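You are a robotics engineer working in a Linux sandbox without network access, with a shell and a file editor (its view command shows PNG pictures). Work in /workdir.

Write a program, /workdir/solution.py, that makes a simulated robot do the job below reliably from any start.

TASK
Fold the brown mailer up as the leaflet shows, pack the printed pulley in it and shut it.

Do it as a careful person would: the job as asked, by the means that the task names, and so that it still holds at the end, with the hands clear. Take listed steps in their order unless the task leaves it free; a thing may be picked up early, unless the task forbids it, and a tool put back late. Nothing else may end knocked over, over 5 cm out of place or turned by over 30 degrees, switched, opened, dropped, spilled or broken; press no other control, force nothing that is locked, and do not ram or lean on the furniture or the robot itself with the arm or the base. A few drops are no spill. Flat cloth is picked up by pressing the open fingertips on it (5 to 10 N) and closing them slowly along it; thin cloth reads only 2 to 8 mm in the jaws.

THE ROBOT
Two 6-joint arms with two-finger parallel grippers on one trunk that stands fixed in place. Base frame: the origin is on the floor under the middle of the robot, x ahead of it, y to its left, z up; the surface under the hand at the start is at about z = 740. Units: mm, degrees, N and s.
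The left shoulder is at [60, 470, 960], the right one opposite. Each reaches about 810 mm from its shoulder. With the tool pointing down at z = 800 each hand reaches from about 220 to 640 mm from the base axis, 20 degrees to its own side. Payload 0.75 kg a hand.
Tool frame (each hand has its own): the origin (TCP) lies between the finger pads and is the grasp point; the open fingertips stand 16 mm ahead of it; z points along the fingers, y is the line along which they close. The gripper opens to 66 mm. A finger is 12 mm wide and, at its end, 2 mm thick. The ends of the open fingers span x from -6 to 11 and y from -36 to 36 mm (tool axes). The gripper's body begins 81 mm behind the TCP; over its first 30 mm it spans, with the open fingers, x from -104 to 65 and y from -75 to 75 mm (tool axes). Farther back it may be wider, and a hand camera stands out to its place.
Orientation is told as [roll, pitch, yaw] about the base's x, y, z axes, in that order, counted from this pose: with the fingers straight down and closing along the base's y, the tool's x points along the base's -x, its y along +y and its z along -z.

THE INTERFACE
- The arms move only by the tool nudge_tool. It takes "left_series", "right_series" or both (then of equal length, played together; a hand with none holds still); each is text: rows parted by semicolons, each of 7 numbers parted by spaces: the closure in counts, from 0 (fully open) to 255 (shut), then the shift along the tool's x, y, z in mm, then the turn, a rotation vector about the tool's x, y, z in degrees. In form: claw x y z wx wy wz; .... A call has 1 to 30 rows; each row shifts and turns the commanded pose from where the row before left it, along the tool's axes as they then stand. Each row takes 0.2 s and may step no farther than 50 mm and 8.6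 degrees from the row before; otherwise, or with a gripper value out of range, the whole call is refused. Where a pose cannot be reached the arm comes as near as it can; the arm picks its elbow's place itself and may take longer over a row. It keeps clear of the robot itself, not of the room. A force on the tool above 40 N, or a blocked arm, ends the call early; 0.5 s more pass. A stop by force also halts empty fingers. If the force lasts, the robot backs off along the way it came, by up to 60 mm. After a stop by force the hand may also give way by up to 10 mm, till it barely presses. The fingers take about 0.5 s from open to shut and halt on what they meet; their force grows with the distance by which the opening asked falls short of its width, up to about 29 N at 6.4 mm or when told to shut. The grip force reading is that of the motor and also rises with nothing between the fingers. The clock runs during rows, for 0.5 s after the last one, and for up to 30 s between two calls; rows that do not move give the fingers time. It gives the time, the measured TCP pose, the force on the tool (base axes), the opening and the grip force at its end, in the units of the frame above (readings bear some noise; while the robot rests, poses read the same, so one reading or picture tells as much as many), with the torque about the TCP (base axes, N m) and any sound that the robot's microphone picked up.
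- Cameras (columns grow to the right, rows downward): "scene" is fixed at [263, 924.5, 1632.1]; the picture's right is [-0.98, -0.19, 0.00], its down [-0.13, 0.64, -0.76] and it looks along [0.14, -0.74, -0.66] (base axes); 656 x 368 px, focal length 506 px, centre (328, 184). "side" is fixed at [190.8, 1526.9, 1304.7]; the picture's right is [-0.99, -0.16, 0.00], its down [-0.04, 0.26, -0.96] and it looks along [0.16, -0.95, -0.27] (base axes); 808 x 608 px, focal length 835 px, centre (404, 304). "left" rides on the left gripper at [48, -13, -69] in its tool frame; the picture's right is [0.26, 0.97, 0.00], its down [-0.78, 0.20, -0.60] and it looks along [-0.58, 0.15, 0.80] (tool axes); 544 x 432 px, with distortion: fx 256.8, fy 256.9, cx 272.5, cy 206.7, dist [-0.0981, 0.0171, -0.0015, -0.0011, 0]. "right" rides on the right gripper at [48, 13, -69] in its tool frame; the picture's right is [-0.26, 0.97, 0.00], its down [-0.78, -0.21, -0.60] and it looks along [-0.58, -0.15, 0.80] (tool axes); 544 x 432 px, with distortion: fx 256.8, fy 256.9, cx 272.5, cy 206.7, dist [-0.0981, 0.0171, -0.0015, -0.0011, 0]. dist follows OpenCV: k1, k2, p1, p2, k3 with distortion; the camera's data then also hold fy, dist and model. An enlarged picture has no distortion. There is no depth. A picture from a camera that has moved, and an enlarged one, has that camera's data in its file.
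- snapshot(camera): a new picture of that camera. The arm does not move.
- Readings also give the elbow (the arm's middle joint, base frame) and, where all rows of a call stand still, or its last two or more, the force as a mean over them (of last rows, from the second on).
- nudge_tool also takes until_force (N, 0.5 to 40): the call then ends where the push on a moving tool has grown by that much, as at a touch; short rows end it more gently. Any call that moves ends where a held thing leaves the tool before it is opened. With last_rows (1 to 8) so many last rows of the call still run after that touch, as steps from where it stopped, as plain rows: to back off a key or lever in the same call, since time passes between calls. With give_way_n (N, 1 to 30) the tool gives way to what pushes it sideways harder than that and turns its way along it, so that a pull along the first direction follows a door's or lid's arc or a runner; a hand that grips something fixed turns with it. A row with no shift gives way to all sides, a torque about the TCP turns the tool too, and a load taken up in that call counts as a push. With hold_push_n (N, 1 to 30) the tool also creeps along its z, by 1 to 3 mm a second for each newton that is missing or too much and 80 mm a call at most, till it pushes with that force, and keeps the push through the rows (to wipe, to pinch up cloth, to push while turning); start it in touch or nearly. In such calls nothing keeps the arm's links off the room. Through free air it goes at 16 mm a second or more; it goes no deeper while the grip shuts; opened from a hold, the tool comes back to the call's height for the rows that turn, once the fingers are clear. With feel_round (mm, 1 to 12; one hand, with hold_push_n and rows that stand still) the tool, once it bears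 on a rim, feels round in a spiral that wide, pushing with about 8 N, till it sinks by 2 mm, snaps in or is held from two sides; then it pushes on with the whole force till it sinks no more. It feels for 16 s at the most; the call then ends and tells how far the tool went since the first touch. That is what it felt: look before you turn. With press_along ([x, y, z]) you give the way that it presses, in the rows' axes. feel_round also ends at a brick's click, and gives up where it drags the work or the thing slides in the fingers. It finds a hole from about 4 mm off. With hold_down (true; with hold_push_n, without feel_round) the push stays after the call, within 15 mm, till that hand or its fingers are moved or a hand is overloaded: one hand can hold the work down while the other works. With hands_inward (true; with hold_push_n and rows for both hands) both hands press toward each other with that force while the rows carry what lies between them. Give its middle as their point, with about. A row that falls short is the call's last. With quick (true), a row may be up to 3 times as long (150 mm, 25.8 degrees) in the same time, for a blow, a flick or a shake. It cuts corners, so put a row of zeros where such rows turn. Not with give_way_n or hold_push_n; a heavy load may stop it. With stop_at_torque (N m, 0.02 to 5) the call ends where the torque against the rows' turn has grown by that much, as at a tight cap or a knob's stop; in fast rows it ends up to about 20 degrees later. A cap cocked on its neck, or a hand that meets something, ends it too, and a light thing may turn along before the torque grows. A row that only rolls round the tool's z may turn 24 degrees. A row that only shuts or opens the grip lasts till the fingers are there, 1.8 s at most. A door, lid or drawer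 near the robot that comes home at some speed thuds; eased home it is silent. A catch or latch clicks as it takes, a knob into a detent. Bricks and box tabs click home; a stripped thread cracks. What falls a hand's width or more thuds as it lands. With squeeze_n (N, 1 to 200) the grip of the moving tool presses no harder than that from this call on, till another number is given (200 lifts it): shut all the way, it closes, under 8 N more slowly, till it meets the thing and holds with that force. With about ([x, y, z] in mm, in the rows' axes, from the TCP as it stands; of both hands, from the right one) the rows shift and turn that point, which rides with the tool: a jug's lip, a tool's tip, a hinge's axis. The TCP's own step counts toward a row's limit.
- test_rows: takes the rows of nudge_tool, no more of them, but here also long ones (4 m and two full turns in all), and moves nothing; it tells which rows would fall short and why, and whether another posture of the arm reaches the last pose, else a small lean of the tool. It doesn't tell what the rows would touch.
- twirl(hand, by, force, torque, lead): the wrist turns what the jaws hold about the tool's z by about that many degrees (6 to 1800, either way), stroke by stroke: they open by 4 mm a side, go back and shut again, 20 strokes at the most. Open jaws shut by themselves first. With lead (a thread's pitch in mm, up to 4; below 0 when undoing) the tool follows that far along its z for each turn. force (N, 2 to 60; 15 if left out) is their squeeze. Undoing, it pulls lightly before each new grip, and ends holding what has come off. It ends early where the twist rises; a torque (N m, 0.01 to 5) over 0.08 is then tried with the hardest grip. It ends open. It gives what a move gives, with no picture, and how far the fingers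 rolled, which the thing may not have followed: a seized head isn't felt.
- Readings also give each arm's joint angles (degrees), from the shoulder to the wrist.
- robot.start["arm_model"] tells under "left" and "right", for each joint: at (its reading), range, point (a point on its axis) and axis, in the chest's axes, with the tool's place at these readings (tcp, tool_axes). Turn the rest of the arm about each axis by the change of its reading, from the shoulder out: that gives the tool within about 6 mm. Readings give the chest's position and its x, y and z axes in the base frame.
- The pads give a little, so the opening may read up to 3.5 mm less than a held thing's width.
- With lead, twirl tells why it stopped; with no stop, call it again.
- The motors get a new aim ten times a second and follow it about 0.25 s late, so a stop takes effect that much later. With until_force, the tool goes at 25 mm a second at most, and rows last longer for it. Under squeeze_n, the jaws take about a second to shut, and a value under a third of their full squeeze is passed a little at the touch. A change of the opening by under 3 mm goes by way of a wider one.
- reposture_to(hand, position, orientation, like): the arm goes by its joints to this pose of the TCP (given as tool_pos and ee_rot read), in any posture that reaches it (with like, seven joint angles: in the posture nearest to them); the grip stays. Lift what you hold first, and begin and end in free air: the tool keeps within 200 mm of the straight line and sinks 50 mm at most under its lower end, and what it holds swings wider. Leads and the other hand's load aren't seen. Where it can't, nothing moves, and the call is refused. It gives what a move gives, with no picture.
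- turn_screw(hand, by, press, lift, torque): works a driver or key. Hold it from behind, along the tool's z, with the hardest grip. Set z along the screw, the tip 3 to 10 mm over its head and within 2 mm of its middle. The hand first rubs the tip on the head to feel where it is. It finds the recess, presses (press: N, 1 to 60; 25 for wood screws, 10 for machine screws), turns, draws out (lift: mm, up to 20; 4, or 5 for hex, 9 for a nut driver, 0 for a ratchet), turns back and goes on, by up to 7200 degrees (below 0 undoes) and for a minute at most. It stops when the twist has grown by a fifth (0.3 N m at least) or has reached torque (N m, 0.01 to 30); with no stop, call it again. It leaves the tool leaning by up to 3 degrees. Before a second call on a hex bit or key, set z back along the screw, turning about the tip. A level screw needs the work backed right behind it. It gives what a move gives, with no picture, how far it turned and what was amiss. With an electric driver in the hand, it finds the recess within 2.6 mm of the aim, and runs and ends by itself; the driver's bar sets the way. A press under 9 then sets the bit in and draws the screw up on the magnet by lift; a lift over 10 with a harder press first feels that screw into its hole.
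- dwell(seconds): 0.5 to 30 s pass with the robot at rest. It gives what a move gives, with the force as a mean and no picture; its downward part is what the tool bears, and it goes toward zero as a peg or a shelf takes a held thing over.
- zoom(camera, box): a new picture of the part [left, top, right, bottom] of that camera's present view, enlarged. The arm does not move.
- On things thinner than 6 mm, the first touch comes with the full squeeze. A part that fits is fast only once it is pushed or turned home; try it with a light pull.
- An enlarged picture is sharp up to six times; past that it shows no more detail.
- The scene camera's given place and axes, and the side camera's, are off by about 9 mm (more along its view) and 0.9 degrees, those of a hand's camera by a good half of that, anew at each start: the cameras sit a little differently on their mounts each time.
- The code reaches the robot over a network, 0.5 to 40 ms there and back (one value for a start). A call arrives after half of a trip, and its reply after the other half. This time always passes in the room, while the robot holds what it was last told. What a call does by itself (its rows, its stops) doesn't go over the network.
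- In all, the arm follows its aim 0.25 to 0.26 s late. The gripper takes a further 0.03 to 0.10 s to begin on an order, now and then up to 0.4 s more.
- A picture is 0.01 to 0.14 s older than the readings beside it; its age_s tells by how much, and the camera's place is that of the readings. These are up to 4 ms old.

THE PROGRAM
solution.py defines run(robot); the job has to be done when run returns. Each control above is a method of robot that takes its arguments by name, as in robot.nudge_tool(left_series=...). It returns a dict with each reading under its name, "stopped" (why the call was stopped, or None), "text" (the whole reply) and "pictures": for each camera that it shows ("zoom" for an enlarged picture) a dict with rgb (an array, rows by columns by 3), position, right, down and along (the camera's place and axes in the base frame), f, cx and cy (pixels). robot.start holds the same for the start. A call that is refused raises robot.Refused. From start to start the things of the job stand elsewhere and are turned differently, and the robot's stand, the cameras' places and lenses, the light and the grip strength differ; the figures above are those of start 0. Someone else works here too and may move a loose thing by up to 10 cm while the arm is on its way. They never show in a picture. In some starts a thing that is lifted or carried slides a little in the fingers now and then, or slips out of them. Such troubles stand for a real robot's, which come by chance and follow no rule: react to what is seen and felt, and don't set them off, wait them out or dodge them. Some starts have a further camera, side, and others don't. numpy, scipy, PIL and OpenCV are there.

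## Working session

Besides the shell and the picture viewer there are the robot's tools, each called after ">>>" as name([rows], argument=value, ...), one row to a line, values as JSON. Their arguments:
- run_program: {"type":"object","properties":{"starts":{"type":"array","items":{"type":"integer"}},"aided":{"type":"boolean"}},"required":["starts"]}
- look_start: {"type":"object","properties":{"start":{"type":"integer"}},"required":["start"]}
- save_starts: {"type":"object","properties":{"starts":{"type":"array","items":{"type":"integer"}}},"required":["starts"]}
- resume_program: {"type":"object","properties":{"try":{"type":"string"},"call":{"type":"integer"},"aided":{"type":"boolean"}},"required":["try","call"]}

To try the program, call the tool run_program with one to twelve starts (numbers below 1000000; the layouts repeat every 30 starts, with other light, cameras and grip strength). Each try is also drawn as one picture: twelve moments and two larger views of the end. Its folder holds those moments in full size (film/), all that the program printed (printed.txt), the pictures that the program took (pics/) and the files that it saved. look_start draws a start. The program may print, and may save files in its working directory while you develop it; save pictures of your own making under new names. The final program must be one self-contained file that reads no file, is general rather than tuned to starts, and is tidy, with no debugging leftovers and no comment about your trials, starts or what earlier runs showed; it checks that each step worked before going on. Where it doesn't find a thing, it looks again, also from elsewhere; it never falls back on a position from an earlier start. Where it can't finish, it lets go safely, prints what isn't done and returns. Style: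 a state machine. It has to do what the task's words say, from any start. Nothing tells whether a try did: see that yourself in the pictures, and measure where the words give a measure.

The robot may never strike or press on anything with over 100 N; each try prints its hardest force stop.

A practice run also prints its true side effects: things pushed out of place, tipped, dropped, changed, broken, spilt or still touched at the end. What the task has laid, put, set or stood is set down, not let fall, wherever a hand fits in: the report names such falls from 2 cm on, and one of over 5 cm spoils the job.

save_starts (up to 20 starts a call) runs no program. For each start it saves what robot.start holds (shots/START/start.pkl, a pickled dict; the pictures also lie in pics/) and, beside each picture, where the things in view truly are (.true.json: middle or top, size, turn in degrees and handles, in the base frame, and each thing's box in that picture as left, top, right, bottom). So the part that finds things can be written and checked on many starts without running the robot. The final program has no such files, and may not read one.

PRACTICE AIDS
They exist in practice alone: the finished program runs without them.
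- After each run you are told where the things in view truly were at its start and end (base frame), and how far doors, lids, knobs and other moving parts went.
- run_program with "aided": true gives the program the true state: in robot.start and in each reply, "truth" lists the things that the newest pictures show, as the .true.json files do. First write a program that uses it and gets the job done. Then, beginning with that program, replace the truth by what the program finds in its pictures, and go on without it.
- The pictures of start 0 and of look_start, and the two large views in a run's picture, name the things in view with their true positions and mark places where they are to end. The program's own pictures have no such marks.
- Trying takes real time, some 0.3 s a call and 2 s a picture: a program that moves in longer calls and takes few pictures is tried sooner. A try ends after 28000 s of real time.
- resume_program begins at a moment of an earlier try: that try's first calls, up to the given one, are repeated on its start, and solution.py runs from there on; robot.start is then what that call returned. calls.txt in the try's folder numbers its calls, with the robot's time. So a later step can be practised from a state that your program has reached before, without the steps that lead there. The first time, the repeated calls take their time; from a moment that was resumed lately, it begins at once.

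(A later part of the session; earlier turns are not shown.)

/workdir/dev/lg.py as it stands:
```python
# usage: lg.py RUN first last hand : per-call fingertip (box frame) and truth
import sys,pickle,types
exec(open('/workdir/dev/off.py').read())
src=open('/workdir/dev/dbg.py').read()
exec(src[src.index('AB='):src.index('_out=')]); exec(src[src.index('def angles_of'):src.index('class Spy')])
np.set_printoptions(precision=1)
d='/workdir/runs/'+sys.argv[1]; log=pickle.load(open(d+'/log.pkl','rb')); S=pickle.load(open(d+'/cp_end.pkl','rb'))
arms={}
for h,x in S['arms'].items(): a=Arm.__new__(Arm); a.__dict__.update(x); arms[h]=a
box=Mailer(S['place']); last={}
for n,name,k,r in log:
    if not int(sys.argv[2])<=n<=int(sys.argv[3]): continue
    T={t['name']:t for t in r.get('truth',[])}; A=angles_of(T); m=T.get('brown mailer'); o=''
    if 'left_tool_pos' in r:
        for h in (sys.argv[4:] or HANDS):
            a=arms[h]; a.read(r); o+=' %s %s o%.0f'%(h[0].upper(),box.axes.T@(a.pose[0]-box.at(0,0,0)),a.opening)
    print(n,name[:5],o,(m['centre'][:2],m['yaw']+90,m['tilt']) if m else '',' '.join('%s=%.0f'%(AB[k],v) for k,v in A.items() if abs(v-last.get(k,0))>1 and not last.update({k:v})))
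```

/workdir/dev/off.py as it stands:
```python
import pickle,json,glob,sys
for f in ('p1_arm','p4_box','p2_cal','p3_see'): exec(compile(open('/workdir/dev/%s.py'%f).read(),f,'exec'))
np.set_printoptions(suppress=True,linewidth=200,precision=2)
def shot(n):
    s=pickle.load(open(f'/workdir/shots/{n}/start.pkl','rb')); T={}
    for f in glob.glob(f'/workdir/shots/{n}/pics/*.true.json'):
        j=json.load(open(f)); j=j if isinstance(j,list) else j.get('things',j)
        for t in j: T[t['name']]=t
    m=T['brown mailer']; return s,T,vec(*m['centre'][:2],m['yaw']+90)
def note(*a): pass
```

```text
truly, at the end (base frame, mm): brown mailer middle [384.0, -12.0, 741.0], turned -92.0 degrees; printed pulley middle [390.0, -14.0, 755.0], turned 132.0 degrees; brown mailer inside top [388.0, -13.0, 743.0], turned -92.0 degrees; brown mailer left wall top middle [387.0, 73.0, 795.0], turned to 85.8 degrees (shut 90.0, open 0.0); brown mailer right wall top middle [381.0, -98.0, 794.0], turned to 90.6 degrees (shut 90.0, open 0.0); brown mailer left front ear middle [356.0, 74.0, 767.0], turned to 89.5 degrees (shut 90.0, open 0.0); brown mailer left lid wing middle [386.0, 64.0, 773.0], turned to 93.0 degrees (shut 90.0, open 0.0); brown mailer left outer wall middle [387.0, 76.0, 768.0], turned to 89.5 degrees (shut 90.0, open 0.0); brown mailer left inner wall middle [387.0, 69.0, 769.0], turned to 93.4 degrees (shut 90.0, open 0.0); brown mailer right front ear middle [350.0, -96.0, 767.0], turned to 89.5 degrees (shut 90.0, open 0.0); brown mailer right outer wall middle [381.0, -101.0, 768.0], turned to 89.5 degrees (shut 90.0, open 0.0); brown mailer right lid wing middle [381.0, -88.0, 773.0], turned to 92.9 degrees (shut 90.0, open 0.0); brown mailer left back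 ear middle [417.0, 72.0, 766.0], turned to 89.5 degrees (shut 90.0, open 0.0); brown mailer right inner wall middle [381.0, -94.0, 768.0], turned to 88.6 degrees (shut 90.0, open 0.0); brown mailer lid middle [384.0, -12.0, 792.0], turned to 91.1 degrees (shut 90.0, open 0.0); brown mailer right back ear middle [410.0, -99.0, 766.0], turned to 89.5 degrees (shut 90.0, open 0.0)
truly, parts that move: brown mailer left inner wall turns from 90 (shut) to 0 (open) degrees: 0 at the start, 0 to 110.9 on the way, 93.4 at the end; brown mailer left wall top turns from 90 (shut) to 0 (open) degrees: 0 at the start, -1 to 95.8 on the way, 85.8 at the end; brown mailer left back ear turns from 90 (shut) to 0 (open) degrees: 0 at the start, -22.2 to 146.3 on the way, 89.5 at the end; brown mailer left outer wall turns from 90 (shut) to 0 (open) degrees: -0 at the start, -0.4 to 90.5 on the way, 89.5 at the end; brown mailer left lid wing turns from 90 (shut) to 0 (open) degrees: 0 at the start, 0 to 156 on the way, 93 at the end; brown mailer right front ear turns from 90 (shut) to 0 (open) degrees: -0 at the start, -12.1 to 143.7 on the way, 89.5 at the end; brown mailer left front ear turns from 90 (shut) to 0 (open) degrees: -0 at the start, -14.7 to 145.2 on the way, 89.5 at the end; brown mailer right outer wall turns from 90 (shut) to 0 (open) degrees: -0 at the start, -0.1 to 90.5 on the way, 89.5 at the end

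start 75: the program ran to its end; ended at 963 s after 452 calls; force stops 0; side effects: none; picture: runs/058_start75/film.png
truly, at the start (base frame, mm): brown mailer middle [260.0, 38.0, 741.0], turned -75.0 degrees; printed pulley middle [498.0, 308.0, 756.0], turned -69.0 degrees; brown mailer inside top [264.0, 39.0, 743.0], turned -75.0 degrees; brown mailer right outer wall middle [289.0, -73.0, 741.0], turned to -0.0 degrees (shut 90.0, open 0.0); brown mailer right wall top middle [296.0, -102.0, 741.0], turned to 0.0 degrees (shut 90.0, open 0.0); brown mailer right back ear middle [364.0, -47.0, 741.0], turned to 0.0 degrees (shut 90.0, open 0.0); brown mailer right front ear middle [211.0, -87.0, 741.0], turned to -0.0 degrees (shut 90.0, open 0.0); brown mailer right inner wall middle [304.0, -130.0, 741.0], turned to 0.0 degrees (shut 90.0, open 0.0); brown mailer back wall middle [338.0, 59.0, 741.0], turned to -0.0 degrees (shut 90.0, open 0.0); brown mailer front wall middle [182.0, 18.0, 741.0], turned to 0.0 degrees (shut 90.0, open 0.0); brown mailer right lid wing middle [439.0, -14.0, 741.0], turned to 0.0 degrees (shut 90.0, open 0.0); order tray middle [498.0, 308.0, 745.0], turned -69.0 degrees; brown mailer lid middle [414.0, 79.0, 741.0], turned to -0.0 degrees (shut 90.0, open 0.0); brown mailer left outer wall middle [231.0, 149.0, 741.0], turned to -0.0 degrees (shut 90.0, open 0.0); brown mailer left back ear middle [309.0, 163.0, 741.0], turned to 0.0 degrees (shut 90.0, open 0.0); brown mailer left front ear middle [156.0, 123.0, 741.0], turned to -0.0 degrees (shut 90.0, open 0.0)
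truly, at the end (base frame, mm): brown mailer middle [368.0, -15.0, 741.0], turned -96.0 degrees; printed pulley middle [376.0, -16.0, 755.0], turned -159.0 degrees; brown mailer inside top [372.0, -16.0, 743.0], turned -96.0 degrees; brown mailer left wall top middle [376.0, 70.0, 795.0], turned to 88.8 degrees (shut 90.0, open 0.0); brown mailer right wall top middle [360.0, -100.0, 794.0], turned to 93.5 degrees (shut 90.0, open 0.0); brown mailer left front ear middle [346.0, 73.0, 767.0], turned to 89.5 degrees (shut 90.0, open 0.0); brown mailer left lid wing middle [376.0, 61.0, 773.0], turned to 92.8 degrees (shut 90.0, open 0.0); brown mailer left outer wall middle [377.0, 73.0, 768.0], turned to 89.5 degrees (shut 90.0, open 0.0); brown mailer right front ear middle [329.0, -97.0, 767.0], turned to 89.5 degrees (shut 90.0, open 0.0); brown mailer left inner wall middle [376.0, 66.0, 769.0], turned to 90.5 degrees (shut 90.0, open 0.0); brown mailer right outer wall middle [359.0, -103.0, 768.0], turned to 89.5 degrees (shut 90.0, open 0.0); brown mailer right lid wing middle [361.0, -91.0, 773.0], turned to 91.5 degrees (shut 90.0, open 0.0); brown mailer right inner wall middle [360.0, -96.0, 768.0], turned to 85.8 degrees (shut 90.0, open 0.0); brown mailer left back ear middle [406.0, 67.0, 766.0], turned to 89.5 degrees (shut 90.0, open 0.0); brown mailer right back ear middle [389.0, -103.0, 766.0], turned to 89.5 degrees (shut 90.0, open 0.0); brown mailer lid middle [368.0, -15.0, 792.0], turned to 91.1 degrees (shut 90.0, open 0.0)
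truly, parts that move: brown mailer right outer wall turns from 90 (shut) to 0 (open) degrees: -0 at the start, -0.1 to 90.5 on the way, 89.5 at the end; brown mailer right wall top turns from 90 (shut) to 0 (open) degrees: 0 at the start, -0.9 to 98.2 on the way, 93.5 at the end; brown mailer right back ear turns from 90 (shut) to 0 (open) degrees: 0 at the start, -27.8 to 144.2 on the way, 89.5 at the end; brown mailer right front ear turns from 90 (shut) to 0 (open) degrees: -0 at the start, -11.7 to 147.6 on the way, 89.5 at the end; brown mailer right inner wall turns from 90 (shut) to 0 (open) degrees: 0 at the start, 0 to 110.4 on the way, 85.8 at the end; brown mailer back wall turns from 90 (shut) to 0 (open) degrees: -0 at the start, -0 to 91.5 on the way, 91.4 at the end; brown mailer front wall turns from 90 (shut) to 0 (open) degrees: 0 at the start, 0 to 140.3 on the way, 88.9 at the end; brown mailer right lid wing turns from 90 (shut) to 0 (open) degrees: 0 at the start, -9.5 to 153.4 on the way, 91.5 at the end

start 76: the program ran to its end; ended at 955 s after 448 calls; force stops 0; side effects: none; picture: runs/058_start76/film.png
truly, at the start (base frame, mm): brown mailer middle [355.0, 66.0, 741.0], turned -82.0 degrees; printed pulley middle [345.0, 341.0, 756.0], turned 176.0 degrees; brown mailer inside top [359.0, 67.0, 743.0], turned -82.0 degrees; brown mailer right outer wall middle [372.0, -48.0, 741.0], turned to -0.0 degrees (shut 90.0, open 0.0); brown mailer right front ear middle [293.0, -53.0, 741.0], turned to -0.0 degrees (shut 90.0, open 0.0); brown mailer right wall top middle [377.0, -77.0, 741.0], turned to 0.0 degrees (shut 90.0, open 0.0); brown mailer right inner wall middle [381.0, -106.0, 741.0], turned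 to 0.0 degrees (shut 90.0, open 0.0); brown mailer right back ear middle [450.0, -29.0, 741.0], turned to 0.0 degrees (shut 90.0, open 0.0); brown mailer front wall middle [276.0, 54.0, 741.0], turned to 0.0 degrees (shut 90.0, open 0.0); order tray middle [345.0, 341.0, 745.0], turned 176.0 degrees; brown mailer back wall middle [435.0, 78.0, 741.0], turned to -0.0 degrees (shut 90.0, open 0.0); brown mailer right lid wing middle [528.0, -5.0, 741.0], turned to 0.0 degrees (shut 90.0, open 0.0); brown mailer lid middle [513.0, 90.0, 741.0], turned to -0.0 degrees (shut 90.0, open 0.0); brown mailer left outer wall middle [338.0, 180.0, 741.0], turned to -0.0 degrees (shut 90.0, open 0.0); brown mailer left front ear middle [261.0, 162.0, 741.0], turned to -0.0 degrees (shut 90.0, open 0.0); brown mailer left inner wall middle [330.0, 239.0, 741.0], turned to 0.0 degrees (shut 90.0, open 0.0)
truly, at the end (base frame, mm): brown mailer middle [373.0, -7.0, 741.0], turned -93.0 degrees; printed pulley middle [377.0, -8.0, 755.0], turned 86.0 degrees; brown mailer inside top [377.0, -7.0, 743.0], turned -93.0 degrees; brown mailer left wall top middle [377.0, 78.0, 795.0], turned to 86.2 degrees (shut 90.0, open 0.0); brown mailer right wall top middle [368.0, -92.0, 794.0], turned to 92.8 degrees (shut 90.0, open 0.0); brown mailer left front ear middle [346.0, 80.0, 767.0], turned to 89.5 degrees (shut 90.0, open 0.0); brown mailer left lid wing middle [377.0, 70.0, 773.0], turned to 90.8 degrees (shut 90.0, open 0.0); brown mailer left outer wall middle [377.0, 82.0, 768.0], turned to 89.5 degrees (shut 90.0, open 0.0); brown mailer left inner wall middle [377.0, 74.0, 769.0], turned to 93.0 degrees (shut 90.0, open 0.0); brown mailer right front ear middle [337.0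, -90.0, 767.0], turned to 89.5 degrees (shut 90.0, open 0.0); brown mailer right outer wall middle [368.0, -95.0, 768.0], turned to 89.5 degrees (shut 90.0, open 0.0); brown mailer right lid wing middle [368.0, -83.0, 773.0], turned to 91.5 degrees (shut 90.0, open 0.0); brown mailer left back ear middle [407.0, 77.0, 766.0], turned to 89.5 degrees (shut 90.0, open 0.0); brown mailer right inner wall middle [368.0, -88.0, 768.0], turned to 86.5 degrees (shut 90.0, open 0.0); brown mailer lid middle [373.0, -7.0, 792.0], turned to 91.1 degrees (shut 90.0, open 0.0); brown mailer right back ear middle [398.0, -93.0, 766.0], turned to 89.5 degrees (shut 90.0, open 0.0)
truly, parts that move: brown mailer right outer wall turns from 90 (shut) to 0 (open) degrees: -0 at the start, -0.1 to 90.5 on the way, 89.5 at the end; brown mailer right front ear turns from 90 (shut) to 0 (open) degrees: -0 at the start, -13.6 to 150.6 on the way, 89.5 at the end; brown mailer right wall top turns from 90 (shut) to 0 (open) degrees: 0 at the start, -1 to 98.1 on the way, 92.8 at the end; brown mailer right inner wall turns from 90 (shut) to 0 (open) degrees: 0 at the start, 0 to 109.8 on the way, 86.5 at the end; brown mailer right back ear turns from 90 (shut) to 0 (open) degrees: 0 at the start, -31.4 to 141.4 on the way, 89.5 at the end; brown mailer front wall turns from 90 (shut) to 0 (open) degrees: 0 at the start, 0 to 141.2 on the way, 88.9 at the end; brown mailer back wall turns from 90 (shut) to 0 (open) degrees: -0 at the start, -0 to 91.5 on the way, 91.4 at the end; brown mailer right lid wing turns from 90 (shut) to 0 (open) degrees: 0 at the start, -10.9 to 153.8 on the way, 91.5 at the end

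start 77: the program ran to its end; ended at 946 s after 446 calls; force stops 0; side effects: none; picture: runs/058_start77/film.png
truly, at the start (base frame, mm): brown mailer middle [356.0, -59.0, 741.0], turned -103.0 degrees; printed pulley middle [495.0, 294.0, 756.0], turned 131.0 degrees; brown mailer inside top [360.0, -60.0, 743.0], turned -103.0 degrees; brown mailer left inner wall middle [396.0, 110.0, 741.0], turned to 0.0 degrees (shut 90.0, open 0.0); brown mailer left wall top middle [389.0, 82.0, 741.0], turned to 0.0 degrees (shut 90.0, open 0.0); brown mailer left outer wall middle [382.0, 53.0, 741.0], turned to -0.0 degrees (shut 90.0, open 0.0); brown mailer left front ear middle [304.0, 64.0, 741.0], turned to -0.0 degrees (shut 90.0, open 0.0); order tray middle [495.0, 294.0, 745.0], turned 131.0 degrees; brown mailer right outer wall middle [330.0, -171.0, 741.0], turned to -0.0 degrees (shut 90.0, open 0.0); brown mailer front wall middle [278.0, -41.0, 741.0], turned to 0.0 degrees (shut 90.0, open 0.0); brown mailer back wall middle [434.0, -78.0, 741.0], turned to -0.0 degrees (shut 90.0, open 0.0); brown mailer right front ear middle [254.0, -147.0, 741.0], turned to -0.0 degrees (shut 90.0, open 0.0); brown mailer right wall top middle [323.0, -201.0, 741.0], turned to 0.0 degrees (shut 90.0, open 0.0); brown mailer left back ear middle [458.0, 28.0, 741.0], turned to 0.0 degrees (shut 90.0, open 0.0); brown mailer right back ear middle [408.0, -183.0, 741.0], turned to 0.0 degrees (shut 90.0, open 0.0); brown mailer right inner wall middle [316.0, -229.0, 741.0], turned to 0.0 degrees (shut 90.0, open 0.0)
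truly, at the end (base frame, mm): brown mailer middle [377.0, -27.0, 741.0], turned -95.0 degrees; printed pulley middle [389.0, -27.0, 755.0], turned 40.0 degrees; brown mailer inside top [381.0, -28.0, 743.0], turned -95.0 degrees; brown mailer left wall top middle [384.0, 58.0, 795.0], turned to 81.4 degrees (shut 90.0, open 0.0); brown mailer right wall top middle [370.0, -112.0, 794.0], turned to 92.7 degrees (shut 90.0, open 0.0); brown mailer left front ear middle [354.0, 60.0, 767.0], turned to 89.5 degrees (shut 90.0, open 0.0); brown mailer right front ear middle [339.0, -109.0, 767.0], turned to 89.5 degrees (shut 90.0, open 0.0); brown mailer left outer wall middle [385.0, 61.0, 768.0], turned to 89.5 degrees (shut 90.0, open 0.0); brown mailer left lid wing middle [384.0, 48.0, 773.0], turned to 93.7 degrees (shut 90.0, open 0.0); brown mailer left inner wall middle [384.0, 54.0, 770.0], turned to 97.7 degrees (shut 90.0, open 0.0); brown mailer right outer wall middle [369.0, -116.0, 768.0], turned to 89.5 degrees (shut 90.0, open 0.0); brown mailer right lid wing middle [370.0, -103.0, 773.0], turned to 92.3 degrees (shut 90.0, open 0.0); brown mailer right inner wall middle [370.0, -108.0, 768.0], turned to 86.5 degrees (shut 90.0, open 0.0); brown mailer left back ear middle [414.0, 55.0, 766.0], turned to 89.5 degrees (shut 90.0, open 0.0); brown mailer right back ear middle [399.0, -115.0, 766.0], turned to 89.5 degrees (shut 90.0, open 0.0); brown mailer lid middle [377.0, -27.0, 792.0], turned to 91.1 degrees (shut 90.0, open 0.0)
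truly, parts that move: brown mailer left inner wall turns from 90 (shut) to 0 (open) degrees: 0 at the start, 0 to 110 on the way, 97.7 at the end; brown mailer left wall top turns from 90 (shut) to 0 (open) degrees: 0 at the start, -0.9 to 98.4 on the way, 81.4 at the end; brown mailer left outer wall turns from 90 (shut) to 0 (open) degrees: -0 at the start, -1.5 to 90.5 on the way, 89.5 at the end; brown mailer left front ear turns from 90 (shut) to 0 (open) degrees: -0 at the start, -20.4 to 144.4 on the way, 89.5 at the end; brown mailer right outer wall turns from 90 (shut) to 0 (open) degrees: -0 at the start, -0.1 to 90.5 on the way, 89.5 at the end; brown mailer front wall turns from 90 (shut) to 0 (open) degrees: 0 at the start, 0 to 143 on the way, 88.9 at the end; brown mailer back wall turns from 90 (shut) to 0 (open) degrees: -0 at the start, -0 to 91.5 on the way, 91.4 at the end; brown mailer right front ear turns from 90 (shut) to 0 (open) degrees: -0 at the start, -18.9 to 149.4 on the way, 89.5 at the end

start 97: the program ran to its end; ended at 1110 s after 545 calls; force stops 0; side effects: none; picture: runs/058_start97/film.png
truly, at the start (base frame, mm): brown mailer middle [300.0, -136.0, 741.0], turned -117.0 degrees; printed pulley middle [533.0, 20.0, 756.0], turned 121.0 degrees; brown mailer inside top [304.0, -137.0, 743.0], turned -117.0 degrees; brown mailer left inner wall middle [379.0, 20.0, 741.0], turned to 0.0 degrees (shut 90.0, open 0.0); brown mailer left wall top middle [366.0, -6.0, 741.0], turned to 0.0 degrees (shut 90.0, open 0.0); brown mailer left outer wall middle [352.0, -33.0, 741.0], turned to -0.0 degrees (shut 90.0, open 0.0); brown mailer left front ear middle [278.0, -3.0, 741.0], turned to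 -0.0 degrees (shut 90.0, open 0.0); brown mailer left back ear middle [420.0, -74.0, 741.0], turned to 0.0 degrees (shut 90.0, open 0.0); brown mailer right back ear middle [322.0, -268.0, 741.0], turned to 0.0 degrees (shut 90.0, open 0.0); brown mailer right lid wing middle [400.0, -294.0, 741.0], turned to 0.0 degrees (shut 90.0, open 0.0); brown mailer right outer wall middle [249.0, -238.0, 741.0], turned to -0.0 degrees (shut 90.0, open 0.0); brown mailer front wall middle [229.0, -100.0, 741.0], turned to 0.0 degrees (shut 90.0, open 0.0); order tray middle [533.0, 20.0, 745.0], turned 121.0 degrees; brown mailer right wall top middle [235.0, -265.0, 741.0], turned to 0.0 degrees (shut 90.0, open 0.0); brown mailer back wall middle [372.0, -172.0, 741.0], turned to -0.0 degrees (shut 90.0, open 0.0); brown mailer right inner wall middle [222.0, -291.0, 741.0], turned to 0.0 degrees (shut 90.0, open 0.0)
truly, at the end (base frame, mm): brown mailer middle [368.0, -22.0, 741.0], turned -96.0 degrees; printed pulley middle [376.0, -25.0, 755.0], turned -166.0 degrees; brown mailer inside top [372.0, -23.0, 743.0], turned -96.0 degrees; brown mailer left wall top middle [377.0, 62.0, 795.0], turned to 82.6 degrees (shut 90.0, open 0.0); brown mailer right wall top middle [359.0, -107.0, 795.0], turned to 88.9 degrees (shut 90.0, open 0.0); brown mailer left front ear middle [346.0, 65.0, 767.0], turned to 89.5 degrees (shut 90.0, open 0.0); brown mailer right front ear middle [328.0, -104.0, 767.0], turned to 89.4 degrees (shut 90.0, open 0.0); brown mailer left lid wing middle [376.0, 53.0, 773.0], turned to 92.9 degrees (shut 90.0, open 0.0); brown mailer left outer wall middle [377.0, 66.0, 768.0], turned to 89.5 degrees (shut 90.0, open 0.0); brown mailer left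 inner wall middle [377.0, 59.0, 769.0], turned to 96.6 degrees (shut 90.0, open 0.0); brown mailer right lid wing middle [360.0, -99.0, 773.0], turned to 91.1 degrees (shut 90.0, open 0.0); brown mailer right outer wall middle [359.0, -111.0, 768.0], turned to 89.5 degrees (shut 90.0, open 0.0); brown mailer right inner wall middle [359.0, -103.0, 769.0], turned to 90.3 degrees (shut 90.0, open 0.0); brown mailer left back ear middle [407.0, 59.0, 766.0], turned to 89.5 degrees (shut 90.0, open 0.0); brown mailer right back ear middle [389.0, -110.0, 766.0], turned to 89.5 degrees (shut 90.0, open 0.0); brown mailer lid middle [368.0, -22.0, 792.0], turned to 91.1 degrees (shut 90.0, open 0.0)
truly, parts that move: brown mailer left inner wall turns from 90 (shut) to 0 (open) degrees: 0 at the start, 0 to 110.1 on the way, 96.6 at the end; brown mailer left wall top turns from 90 (shut) to 0 (open) degrees: 0 at the start, -0.7 to 88.6 on the way, 82.6 at the end; brown mailer left outer wall turns from 90 (shut) to 0 (open) degrees: -0 at the start, -2.3 to 90.5 on the way, 89.5 at the end; brown mailer left front ear turns from 90 (shut) to 0 (open) degrees: -0 at the start, -23.6 to 144.9 on the way, 89.5 at the end; brown mailer left back ear turns from 90 (shut) to 0 (open) degrees: 0 at the start, -17.7 to 144 on the way, 89.5 at the end; brown mailer right back ear turns from 90 (shut) to 0 (open) degrees: 0 at the start, -19.4 to 145.2 on the way, 89.5 at the end; brown mailer right lid wing turns from 90 (shut) to 0 (open) degrees: 0 at the start, -9.1 to 153 on the way, 91.1 at the end; brown mailer right outer wall turns from 90 (shut) to 0 (open) degrees: -0 at the start, -2.2 to 90.5 on the way, 89.5 at the end
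```

```bash
cd /workdir; cat > q.sh <<'E'
# usage: q.sh RUNPREFIX
cd /workdir
for d in runs/$1_*; do echo "${d#runs/}: stops $(grep -c ^STOP $d/out.txt) pinches $(grep -c ' half #' $d/out.txt) edges $(grep -c ' released #' $d/out.txt) looks $(grep -c ^LOOK $d/out.txt) |" $(grep ^STEP $d/out.txt | cut -c6- | sort | uniq -c | awk '$1>1') "|" $(grep -E '^(FAIL|Not done|Trouble|.*Error)' $d/out.txt | cut -c1-100) $(grep -c '^The mailer' $d/out.txt); done
E
sh q.sh 058; grep -h "^anchored" runs/058*/out.txt | sort | uniq -c; for s in 77 97 65; do grep -E "home #|heard:" runs/058_start$s/out.txt; done;  grep -h "tilted" runs/058*/out.txt | grep -o " t[0-9]*" | tr -d '\n'
```

```text
058_start60: stops 2 pinches 2 edges 2 looks 16 | 2 move the mailer within reach | 1
058_start63: stops 5 pinches 8 edges 2 looks 15 | | 1
058_start64: stops 3 pinches 3 edges 2 looks 17 | 3 move the mailer within reach | 1
058_start65: stops 3 pinches 8 edges 2 looks 15 | | 1
058_start66: stops 3 pinches 2 edges 2 looks 16 | 2 move the mailer within reach | 1
058_start72: stops 3 pinches 2 edges 7 looks 15 | | 1
058_start75: stops 2 pinches 4 edges 2 looks 16 | 2 move the mailer within reach | 1
058_start76: stops 2 pinches 7 edges 2 looks 15 | | 1
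058_start77: stops 3 pinches 5 edges 2 looks 15 | | 1
058_start97: stops 3 pinches 5 edges 9 looks 19 | 4 move the mailer within reach 2 raise the front wall | Trouble: the right front ear is not in the grip 1
     28 anchored left None
      1 anchored left stopped (right hand): the held thing left the tool; the commanded pose is now the measured one
     28 anchored right None
      1 anchored right stopped (left hand): the held thing left the tool; the commanded pose is now the measured one
  # 259 heard: click, click
   home #275 [-11 85 57] o 0.0 Fz 16 [89.5, 81.1, 98.0] [378.0, -27.0, 742.0]
  # 316 heard: click, click
   home #324 [-11 -85 56] o 0.0 Fz 17 [89.5, 90.2, 90.3] [379.0, -28.0, 744.0]
  # 352 heard: click, click
   home #364 [-12 87 56] o 0.0 Fz 17 [89.4, 83.5, 95.6] [374.0, -171.0, 745.0]
  # 402 heard: click, click
   home #410 [-11 -84 57] o 0.0 Fz 17 [89.5, 88.4, 92.1] [370.0, -169.0, 743.0]
  # 267 heard: click, click
   home #278 [-13 84 55] o 0.0 Fz 16 [89.5, 85.4, 95.0] [376.0, -25.0, 743.0]
  # 324 heard: click, click
   home #336 [-10 -83 57] o 0.0 Fz 17 [89.5, 89.6, 90.8] [376.0, -26.0, 743.0]
 t t10 t t9 t t11 t t9 t t11 t t9 t t10 t t9 t t10 t t9 t t11 t t9 t t11 t t9 t t10 t t9 t t10 t t9 t t12 t t9
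```

```bash
cd /workdir; for s in 63 65 76 60 66; do echo == $s; grep -E "pinched #|dragged #[0-9]* \[|heard:" runs/058_start$s/out.txt | sed 's/ \[3[0-9][0-9].*//; s/ #[0-9]*//' | tr -d '\n' | sed 's/ *pinched/\n/g'; echo; done; for s in 72 97; do echo == $s; grep -E "^   (table|edge|released|[0-9]+ #|grip)|STEP|Trouble" runs/058_start$s/out.txt | sed -n '/raise the front/,/fold the right ears/p' | cut -c1-120 | head -42; done
```

```text
== 63

 [-18 85 15] o 8.3 Fz -0 [90.0, 70.0, 110.1]   dragged [-18 84 14] o 8.3 Fz 15 [90.0, 71.3, 108.8]
 [-18 84 14] o 8.3 Fz -0 [90.0, 70.6, 109.5]   dragged [-18 84 13] o 8.3 Fz 15 [90.0, 73.5, 106.8]
 [-17 84 15] o 8.3 Fz -0 [89.8, 74.8, 105.5]   dragged [-18 84 14] o 8.3 Fz 13 [89.9, 75.5, 104.8]
 [-18 85 15] o 8.3 Fz -0 [89.7, 77.3, 103.0]   dragged [-18 84 14] o 8.3 Fz 15 [90.0, 78.0, 102.4]
 [-18 85 15] o 8.3 Fz -1 [89.7, 78.4, 102.0]   dragged [-17 84 15] o 8.3 Fz 14 [89.9, 79.1, 101.3]  286 heard: click, click
 [-16 -87 15] o 8.3 Fz -1 [90.0, 70.4, 109.7]   dragged [-16 -87 14] o 8.3 Fz 17 [90.2, 72.1, 108.0]
 [-16 -87 15] o 8.3 Fz -0 [89.7, 77.4, 103.0]   dragged [-15 -88 14] o 8.3 Fz 18 [90.1, 78.6, 101.8]
 [-15 -88 14] o 8.3 Fz -1 [89.7, 78.9, 101.5]  332 heard: click, click   dragged [-15 -88 13] o 8.3 Fz 16 [90.4, 79.7, 100.7]
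== 65

 [-16 82 17] o 8.4 Fz -0 [90.0, 70.6, 109.5]   dragged [-15 81 15] o 8.4 Fz 16 [89.9, 71.6, 108.5]
 [-19 82 13] o 8.4 Fz -1 [89.7, 77.3, 103.1]   dragged [-18 81 12] o 8.4 Fz 9 [89.7, 78.0, 102.4]
 [-18 82 14] o 8.4 Fz -1 [89.7, 78.5, 101.9]   dragged [-18 81 14] o 8.4 Fz 12 [89.7, 79.3, 101.1]
 [-18 83 13] o 8.4 Fz -1 [89.7, 79.6, 100.8]  267 heard: click, click   dragged [-17 81 12] o 8.4 Fz 10 [89.8, 80.2, 100.3]
 [-17 -86 15] o 8.4 Fz -0 [89.9, 71.6, 108.6]   dragged [-16 -85 14] o 8.4 Fz 19 [90.0, 73.0, 107.2]
 [-17 -86 15] o 8.4 Fz -0 [89.8, 76.2, 104.1]   dragged [-16 -85 15] o 8.4 Fz 19 [90.0, 77.3, 103.1]
 [-16 -85 15] o 8.4 Fz -0 [89.7, 78.6, 101.8]   dragged [-16 -85 15] o 8.4 Fz 18 [90.0, 79.8, 100.6]  324 heard: click, click
 [-16 -85 15] o 8.4 Fz -0 [89.9, 81.3, 99.2]   dragged [-16 -85 15] o 8.4 Fz 18 [90.3, 81.3, 99.2]
== 76

 [-18 83 14] o 8.2 Fz -1 [90.0, 69.8, 110.3]   dragged [-17 83 12] o 8.2 Fz 10 [89.9, 71.5, 108.6]
 [-18 84 14] o 8.5 Fz -1 [89.7, 77.5, 102.8]   dragged [-18 82 13] o 8.5 Fz 13 [89.8, 78.7, 101.7]
 [-18 84 15] o 8.5 Fz -1 [89.7, 79.5, 100.9]  261 heard: click, click   dragged [-17 83 14] o 8.5 Fz 14 [89.8, 80.2, 100.3]
 [-16 -86 15] o 8.2 Fz -1 [90.0, 70.3, 109.8]   dragged [-16 -86 15] o 8.5 Fz 16 [90.2, 73.4, 106.8]
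 [-16 -86 15] o 8.5 Fz -0 [89.8, 75.0, 105.3]   dragged [-15 -86 15] o 8.5 Fz 17 [90.1, 76.1, 104.2]
 [-15 -87 15] o 8.5 Fz -0 [89.7, 77.3, 103.0]   dragged [-15 -86 15] o 8.5 Fz 18 [90.3, 79.0, 101.4]
 [-15 -87 15] o 8.5 Fz -0 [89.7, 79.3, 101.1]  323 heard: click, click   dragged [-15 -87 15] o 8.5 Fz 18 [90.4, 79.6, 100.9]
== 60

 [-16 83 17] o 8.4 Fz -1 [90.0, 68.5, 111.5]  264 heard: click, click   dragged [-15 83 5] o 8.9 Fz -2 [89.8, 80.8, 99.6]
 [-17 -87 13] o 8.4 Fz -6 [90.0, 69.6, 110.5]  308 heard: click, click   dragged [-16 -86 4] o 8.9 Fz 1 [90.0, 80.7, 99.7]
== 66

 [-18 84 14] o 8.4 Fz -0 [89.9, 70.7, 109.4]  263 heard: click, click   dragged [-18 83 4] o 9.0 Fz -0 [89.6, 80.3, 100.1]
 [-16 -86 15] o 8.4 Fz -1 [90.0, 69.1, 111.0]  309 heard: click, click   dragged [-15 -86 5] o 9.0 Fz 3 [90.0, 81.4, 99.0]
== 72
STEP raise the front wall
   table 0.07356869736270255 #55 L [-78 111 13] lag [1.7 -0.9 -1.1] 
   edge [-1.5 0.1 -0.7] #56 L [-78 105 12] lag [1.5 -1.1 0.7] 
   17 #59 L [-89 89 27] lag [12 15 -4] box 369,-15,-1 t0 
   released #60 L [-78 117 34] lag [1.5 -0.5 2.2] 
   table -0.056609973154650106 #67 L [-76 113 13] lag [-0.2 -2.9 -0.9] 
   edge [-4 -1.7 -0.0] #68 L [-80 103 13] lag [4 0.7 -0.0] 
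   30 #74 L [-93 84 38] lag [12 13 -1.2] box 369,-15,0 t0 lfe=5
   released #75 L [-76 113 46] lag [-0.2 -1.2 0.7] 
   table 0.43536343628409213 #82 L [-76 110 13] lag [0.1 0.3 -1.4] 
   edge [-1.5 -4 0.4] #83 L [-78 101 13] lag [1.5 2.8 -0.0] 
   15 #86 L [-84 89 26] lag [7 12 -2.4] box 368,-15,1 t0 lfe=36
   released #87 L [-77 118 33] lag [0.6 -1.0 0.4] lfe=17
   table 0.1642782246030947 #94 L [-74 108 13] lag [-2.4 1.7 -1.2] 
   edge [-7 -12 2.9] #95 L [-83 93 16] lag [7 11 -2.7] lfe=21
   0 #95 L [-83 93 16] lag [7 11 -2.7] 
   released #96 L [-77 120 21] lag [0.8 -1.5 -0.4] lfe=17
   grip 2.2 #99 L [-75 98 22] lag [-1.1 1.1 -0.3] lfe=53
STEP fold the front wall
STEP fold the back wall
   table -0.6963322898187698 #136 L [76 111 12] lag [-0.1 -0.6 -0.3] box 375,-13,-2 t0 
   edge [-1.2 -2.1 -0.5] #137 L [75 103 12] lag [1.2 1.1 -0.2] 
   25 #142 L [52 72 34] lag [22 27 -0.8] box 375,-14,-2 t0 lbe=4
   released #143 L [74 116 40] lag [1.7 -1.6 2.6] box 375,-13,-2 t0 
   table -0.5464441585664872 #148 L [75 111 12] lag [0.9 -0.9 -0.5] 
   edge [-2.7 -2.0 -1.1] #149 L [73 103 12] lag [2.7 1.0 0.6] 
   16 #153 L [53 74 26] lag [20 26 1.9] lbe=55
   released #154 L [74 117 29] lag [2.0 0.2 6] box 375,-12,-2 t0 lbe=28
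   table -0.535822085224595 #161 L [76 110 12] lag [-0.4 -0.1 -0.5] 
   edge [-17 -26 4] #162 L [59 79 17] lag [17 25 -4] lbe=44
   0 #162 L [59 79 17] lag [17 25 -4] 
   released #163 L [75 118 20] lag [1.5 0.7 0.5] lbe=28
   grip 2.2 #166 L [79 100 24] lag [-3 -0.7 -2.0] box 375,-12,-3 t0 lbe=57
   grip 2 #178 R [141 -96 102] lag [-1.3 0.9 -0.7] B=44 lid=8 rw=7
   85 #179 R [60 -97 134] lag [-2.6 2.1 -1.2] box 374,-13,-3 t0 B=80 lid=10 rw=5
   140 #183 R [-38 -97 98] lag [-2.5 1.9 -5] lbe=0 rw=-9 B=131
STEP fold the right ears
== 97
STEP raise the front wall
   table -0.1779230351435217 #69 R [-76 -112 13] lag [0.4 1.8 -0.8] box 364,-168,-5 t0 
   edge [-3 2.5 0.2] #70 R [-79 -102 13] lag [3 -1.5 -0.4] box 364,-168,-6 t0 
   16 #73 R [-87 -91 27] lag [8 -10 -3] box 363,-170,-7 t0 
   released #74 R [-76 -117 35] lag [0.4 -0.1 -0.1] box 362,-170,-7 t0 
   table 0.005601561146136191 #77 R [-77 -110 13] lag [0.6 -0.4 -1.0] box 362,-169,-7 t0 
   edge [-3.0 3 0.2] #78 R [-79 -102 13] lag [3.0 -2.4 -0.2] box 362,-169,-8 t0 
   14 #81 R [-89 -91 26] lag [10 -10 -2.2] box 361,-170,-9 t0 
   released #82 R [-76 -118 34] lag [0.3 0.2 -0.3] 
   table 0.2580973102507187 #85 R [-76 -110 13] lag [-0.4 -0.3 -1.3] 
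   edge [-5 5 0.3] #86 R [-81 -100 13] lag [5 -4 -0.1] 
   15 #89 R [-91 -90 27] lag [10 -9 -2.9] box 361,-170,-10 t0 
   released #90 R [-77 -117 35] lag [1.0 -0.4 -0.8] 
   table -0.2392413826083839 #93 R [-76 -110 13] lag [-0.2 -0.3 -0.8] box 361,-169,-10 t0 
   edge [-0.7 -0.4 -0.1] #94 R [-77 -105 13] lag [0.7 1.4 -0.2] 
   9 #95 R [-86 -97 21] lag [9 -8 -2.5] box 360,-169,-11 t0 
   released #96 R [-77 -118 29] lag [0.9 -0.2 -0.4] 
   table 2.1558732199031283 #99 R [-75 -110 15] lag [-1.0 -0.3 -3] box 360,-168,-11 t0 
   edge [-8 11 4] #100 R [-84 -94 17] lag [8 -10 -2.0] box 360,-169,-11 t0 
   0 #100 R [-84 -94 17] lag [8 -10 -2.0] 
   released #101 R [-76 -119 21] lag [0.5 -0.2 -0.4] 
   grip 0 #104 R [-74 -97 25] lag [-2.3 -2.8 -3] 
Trouble: the right front ear is not in the grip
STEP move the mailer within reach
STEP raise the front wall
   table -1.1741725573078838 #131 R [-77 -111 12] lag [0.6 0.8 0.2] 
   edge [-1.7 2.0 -0.7] #132 R [-78 -103 13] lag [1.7 -1.0 -0.4] box 364,-169,-5 t0 
   43 #141 R [-81 -88 48] lag [5 -1.0 0.6] box 362,-169,-7 t0 rfe=45
   released #142 R [-74 -105 57] lag [-0.5 -0.5 -0.5] rfe=18
   grip 2.1 #145 R [-73 -98 25] lag [-2.1 -1.0 -2.1] box 363,-169,-7 t0 rfe=54
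STEP fold the front wall
STEP fold the back wall
   table -1.105633737725384 #181 R [76 -110 12] lag [-0.4 -0.2 0.1] box 365,-171,-6 t0 
   edge [-0.0 0.5 -1.0] #182 R [76 -104 12] lag [0.0 0.5 -0.1] 
   27 #187 R [62 -76 35] lag [14 -22 -0.4] rbe=5
   released #188 R [76 -113 44] lag [-0.3 -0.4 -0.1] 
   table -0.9580825872443484 #191 R [77 -109 12] lag [-1.4 -1.4 -0.0] 
   edge [-1.1 3.0 -0.9] #192 R [75 -102 12] lag [1.1 -2.0 -0.0] 
   7 #193 R [67 -90 18] lag [7 -11 -0.8] rbe=29
   released #194 R [75 -119 25] lag [1.2 0.4 1.4] box 365,-171,-5 t0 rbe=11
   table -1.0245128821047729 #197 R [76 -110 12] lag [-0.3 -0.2 0.0] 
   edge [-4 7 -1.3] #198 R [72 -98 11] lag [4 -6 0.3] 
```

```bash
cd /workdir/dev; python3 lg.py 058_start72 55 59 left;  python3 lg.py 058_start72 67 74 left; python3 lg.py 058_start72 82 86 left; python3 lg.py 058_start72 136 142 left; python3 lg.py 058_start72 148 153 left; echo; python3 lg.py 058_start97 69 73 right;  python3 lg.py 058_start97 77 81 right; python3 lg.py 058_start97 131 141 right; python3 lg.py 058_start97 181 193 right
```

```text
55 nudge  L [-91.2 105.4  12.9] o66 ([370.0, -16.0], -2.0, 0) 
56 nudge  L [-91.   99.6  12.1] o66 ([370.0, -16.0], -2.0, 0) 
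57 nudge  L [-93.7  98.5  15.9] o66 ([370.0, -16.0], -1.0, 0) lfe=4
58 nudge  L [-102.8   83.1   27. ] o66 ([369.0, -16.0], -1.0, 0) lfe=0
59 dwell  L [-102.7   80.6   28.9] o66 ([369.0, -15.0], -1.0, 0) 
67 nudge  L [-89.3 107.4  12.7] o66 ([369.0, -15.0], -1.0, 0) 
68 nudge  L [-93.6  97.9  12.7] o66 ([369.0, -15.0], -1.0, 0) 
69 nudge  L [-95.4  97.1  16.7] o66 ([369.0, -15.0], 0.0, 0) lfe=4
70 nudge  L [-96.8  96.   21. ] o66 ([369.0, -15.0], 0.0, 0) lfe=10
71 nudge  L [-97.   95.4  23.8] o66 ([369.0, -15.0], 0.0, 0) lfe=14
72 dwell  L [-96.9  95.2  25.3] o66 ([369.0, -15.0], 0.0, 0) lfe=15
73 nudge  L [-96.5  92.9  31. ] o66 ([369.0, -15.0], 0.0, 0) lfe=21
74 nudge  L [-106.1   79.    38.5] o66 ([369.0, -15.0], 0.0, 0) lfe=5
82 nudge  L [-89.6 104.2  13.2] o66 ([369.0, -15.0], 0.0, 0) lfe=5
83 nudge  L [-91.   95.7  13.2] o66 ([369.0, -15.0], 0.0, 0) 
84 nudge  L [-92.   95.1  15.6] o66 ([368.0, -15.0], 1.0, 0) lfe=8
85 nudge  L [-97.7  83.1  26.3] o66 ([368.0, -15.0], 1.0, 0) lfe=33
86 dwell  L [-98.4  81.3  27.6] o66 ([368.0, -15.0], 1.0, 0) lfe=36
136 nudge  L [ 66.4 108.   12.1] o66 ([375.0, -13.0], -2.0, 0) F=84 lfe=-3
137 nudge  L [ 65.1 100.3  12.3] o66 ([375.0, -13.0], -2.0, 0) 
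138 nudge  L [ 65.1 100.4  13.2] o66 ([375.0, -13.0], -2.0, 0) 
139 nudge  L [64.9 99.9 19.5] o66 ([375.0, -13.0], -2.0, 0) lbe=8
140 nudge  L [65.4 99.1 24.5] o66 ([375.0, -13.0], -2.0, 0) lbe=15
141 dwell  L [65.9 98.6 26. ] o66 ([375.0, -14.0], -2.0, 0) lbe=16
142 nudge  L [42.7 69.2 33.9] o66 ([375.0, -14.0], -2.0, 0) lbe=4
148 nudge  L [ 65.5 108.3  12.2] o66 ([375.0, -13.0], -2.0, 0) F=84 lfe=-3 lbe=4
149 nudge  L [ 63.7 100.4  11.7] o66 ([375.0, -13.0], -2.0, 0) 
150 nudge  L [ 64.2 100.2  14. ] o66 ([375.0, -13.0], -2.0, 0) lbe=6
151 nudge  L [61.9 98.3 17.9] o66 ([375.0, -13.0], -2.0, 0) lbe=14
152 nudge  L [43.6 71.5 26. ] o66 ([375.0, -13.0], -2.0, 0) lbe=53
153 dwell  L [43.6 70.  27.5] o66 ([375.0, -13.0], -2.0, 0) lbe=55

69 nudge  R [ -65.2 -259.5   12.6] o65 ([364.0, -168.0], -5.0, 0) 
70 nudge  R [ -68.2 -250.2   13. ] o66 ([364.0, -168.0], -6.0, 0) 
71 nudge  R [ -73.4 -248.8   18.4] o66 ([363.0, -169.0], -7.0, 0) rfe=6
72 nudge  R [ -76.2 -239.3   26.9] o66 ([363.0, -170.0], -7.0, 0) rfe=0
73 dwell  R [ -75.5 -238.3   27.2] o66 ([363.0, -170.0], -7.0, 0) 
77 nudge  R [ -65.5 -257.2   12.8] o65 ([362.0, -169.0], -7.0, 0) 
78 nudge  R [ -68.  -249.3   13. ] o66 ([362.0, -169.0], -8.0, 0) 
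79 nudge  R [ -70.7 -247.7   18.1] o66 ([362.0, -170.0], -9.0, 0) rfe=6
80 nudge  R [ -77.8 -238.8   25.6] o66 ([362.0, -170.0], -9.0, 0) rfe=0
81 dwell  R [ -76.6 -238.    26.1] o66 ([361.0, -170.0], -9.0, 0) 
131 nudge  R [ -65.5 -259.7   12.5] o65 ([364.0, -170.0], -5.0, 0) 
132 nudge  R [ -66.7 -251.9   12.9] o66 ([364.0, -169.0], -5.0, 0) 
133 nudge  R [ -69.3 -250.2   18. ] o66 ([363.0, -169.0], -6.0, 0) rfe=6
134 nudge  R [ -71.1 -248.8   23.2] o66 ([362.0, -170.0], -7.0, 0) rfe=12
135 nudge  R [ -71.  -248.    27.2] o66 ([362.0, -170.0], -7.0, 0) rfe=17
136 dwell  R [ -71.6 -248.    27.7] o66 ([362.0, -169.0], -7.0, 0) rfe=18
137 nudge  R [ -70.6 -246.1   32.7] o66 ([362.0, -169.0], -7.0, 0) rfe=24
138 nudge  R [ -71.3 -244.3   36.8] o66 ([362.0, -169.0], -7.0, 0) rfe=29
139 nudge  R [ -71.1 -242.    40.6] o66 ([362.0, -169.0], -7.0, 0) rfe=34
140 nudge  R [ -70.9 -239.3   44.2] o66 ([362.0, -169.0], -7.0, 0) rfe=39
141 nudge  R [ -70.4 -236.5   47.8] o66 ([362.0, -169.0], -7.0, 0) rfe=45
181 nudge  R [  86.4 -258.2   11.7] o65 ([365.0, -171.0], -6.0, 0) F=86 lfe=-10 rfe=-3 rt=1
182 nudge  R [  86.  -252.9   11.8] o66 ([365.0, -171.0], -6.0, 0) 
183 nudge  R [  85.5 -252.4   16.9] o66 ([365.0, -171.0], -6.0, 0) rbe=7
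184 nudge  R [  86.  -250.8   23.6] o66 ([365.0, -171.0], -6.0, 0) rbe=14
185 dwell  R [  86.7 -250.7   23.9] o66 ([365.0, -171.0], -6.0, 0) 
186 nudge  R [  86.5 -248.7   30.1] o66 ([365.0, -171.0], -6.0, 0) rbe=22
187 nudge  R [  72.1 -224.9   35.4] o66 ([365.0, -171.0], -6.0, 0) rbe=5
188 nudge  R [  86.3 -261.3   44.4] o66 ([365.0, -171.0], -6.0, 0) 
189 nudge  R [  85.9 -265.7   23. ] o66 ([365.0, -171.0], -6.0, 0) 
190 nudge  R [  86.  -257.7   16.3] o66 ([365.0, -171.0], -6.0, 0) 
191 nudge  R [  87.5 -257.1   11.8] o65 ([365.0, -171.0], -6.0, 0) 
192 nudge  R [  84.9 -250.5   11.9] o66 ([365.0, -171.0], -6.0, 0) 
193 nudge  R [  77.5 -238.9   18. ] o66 ([365.0, -171.0], -6.0, 0) rbe=29
```

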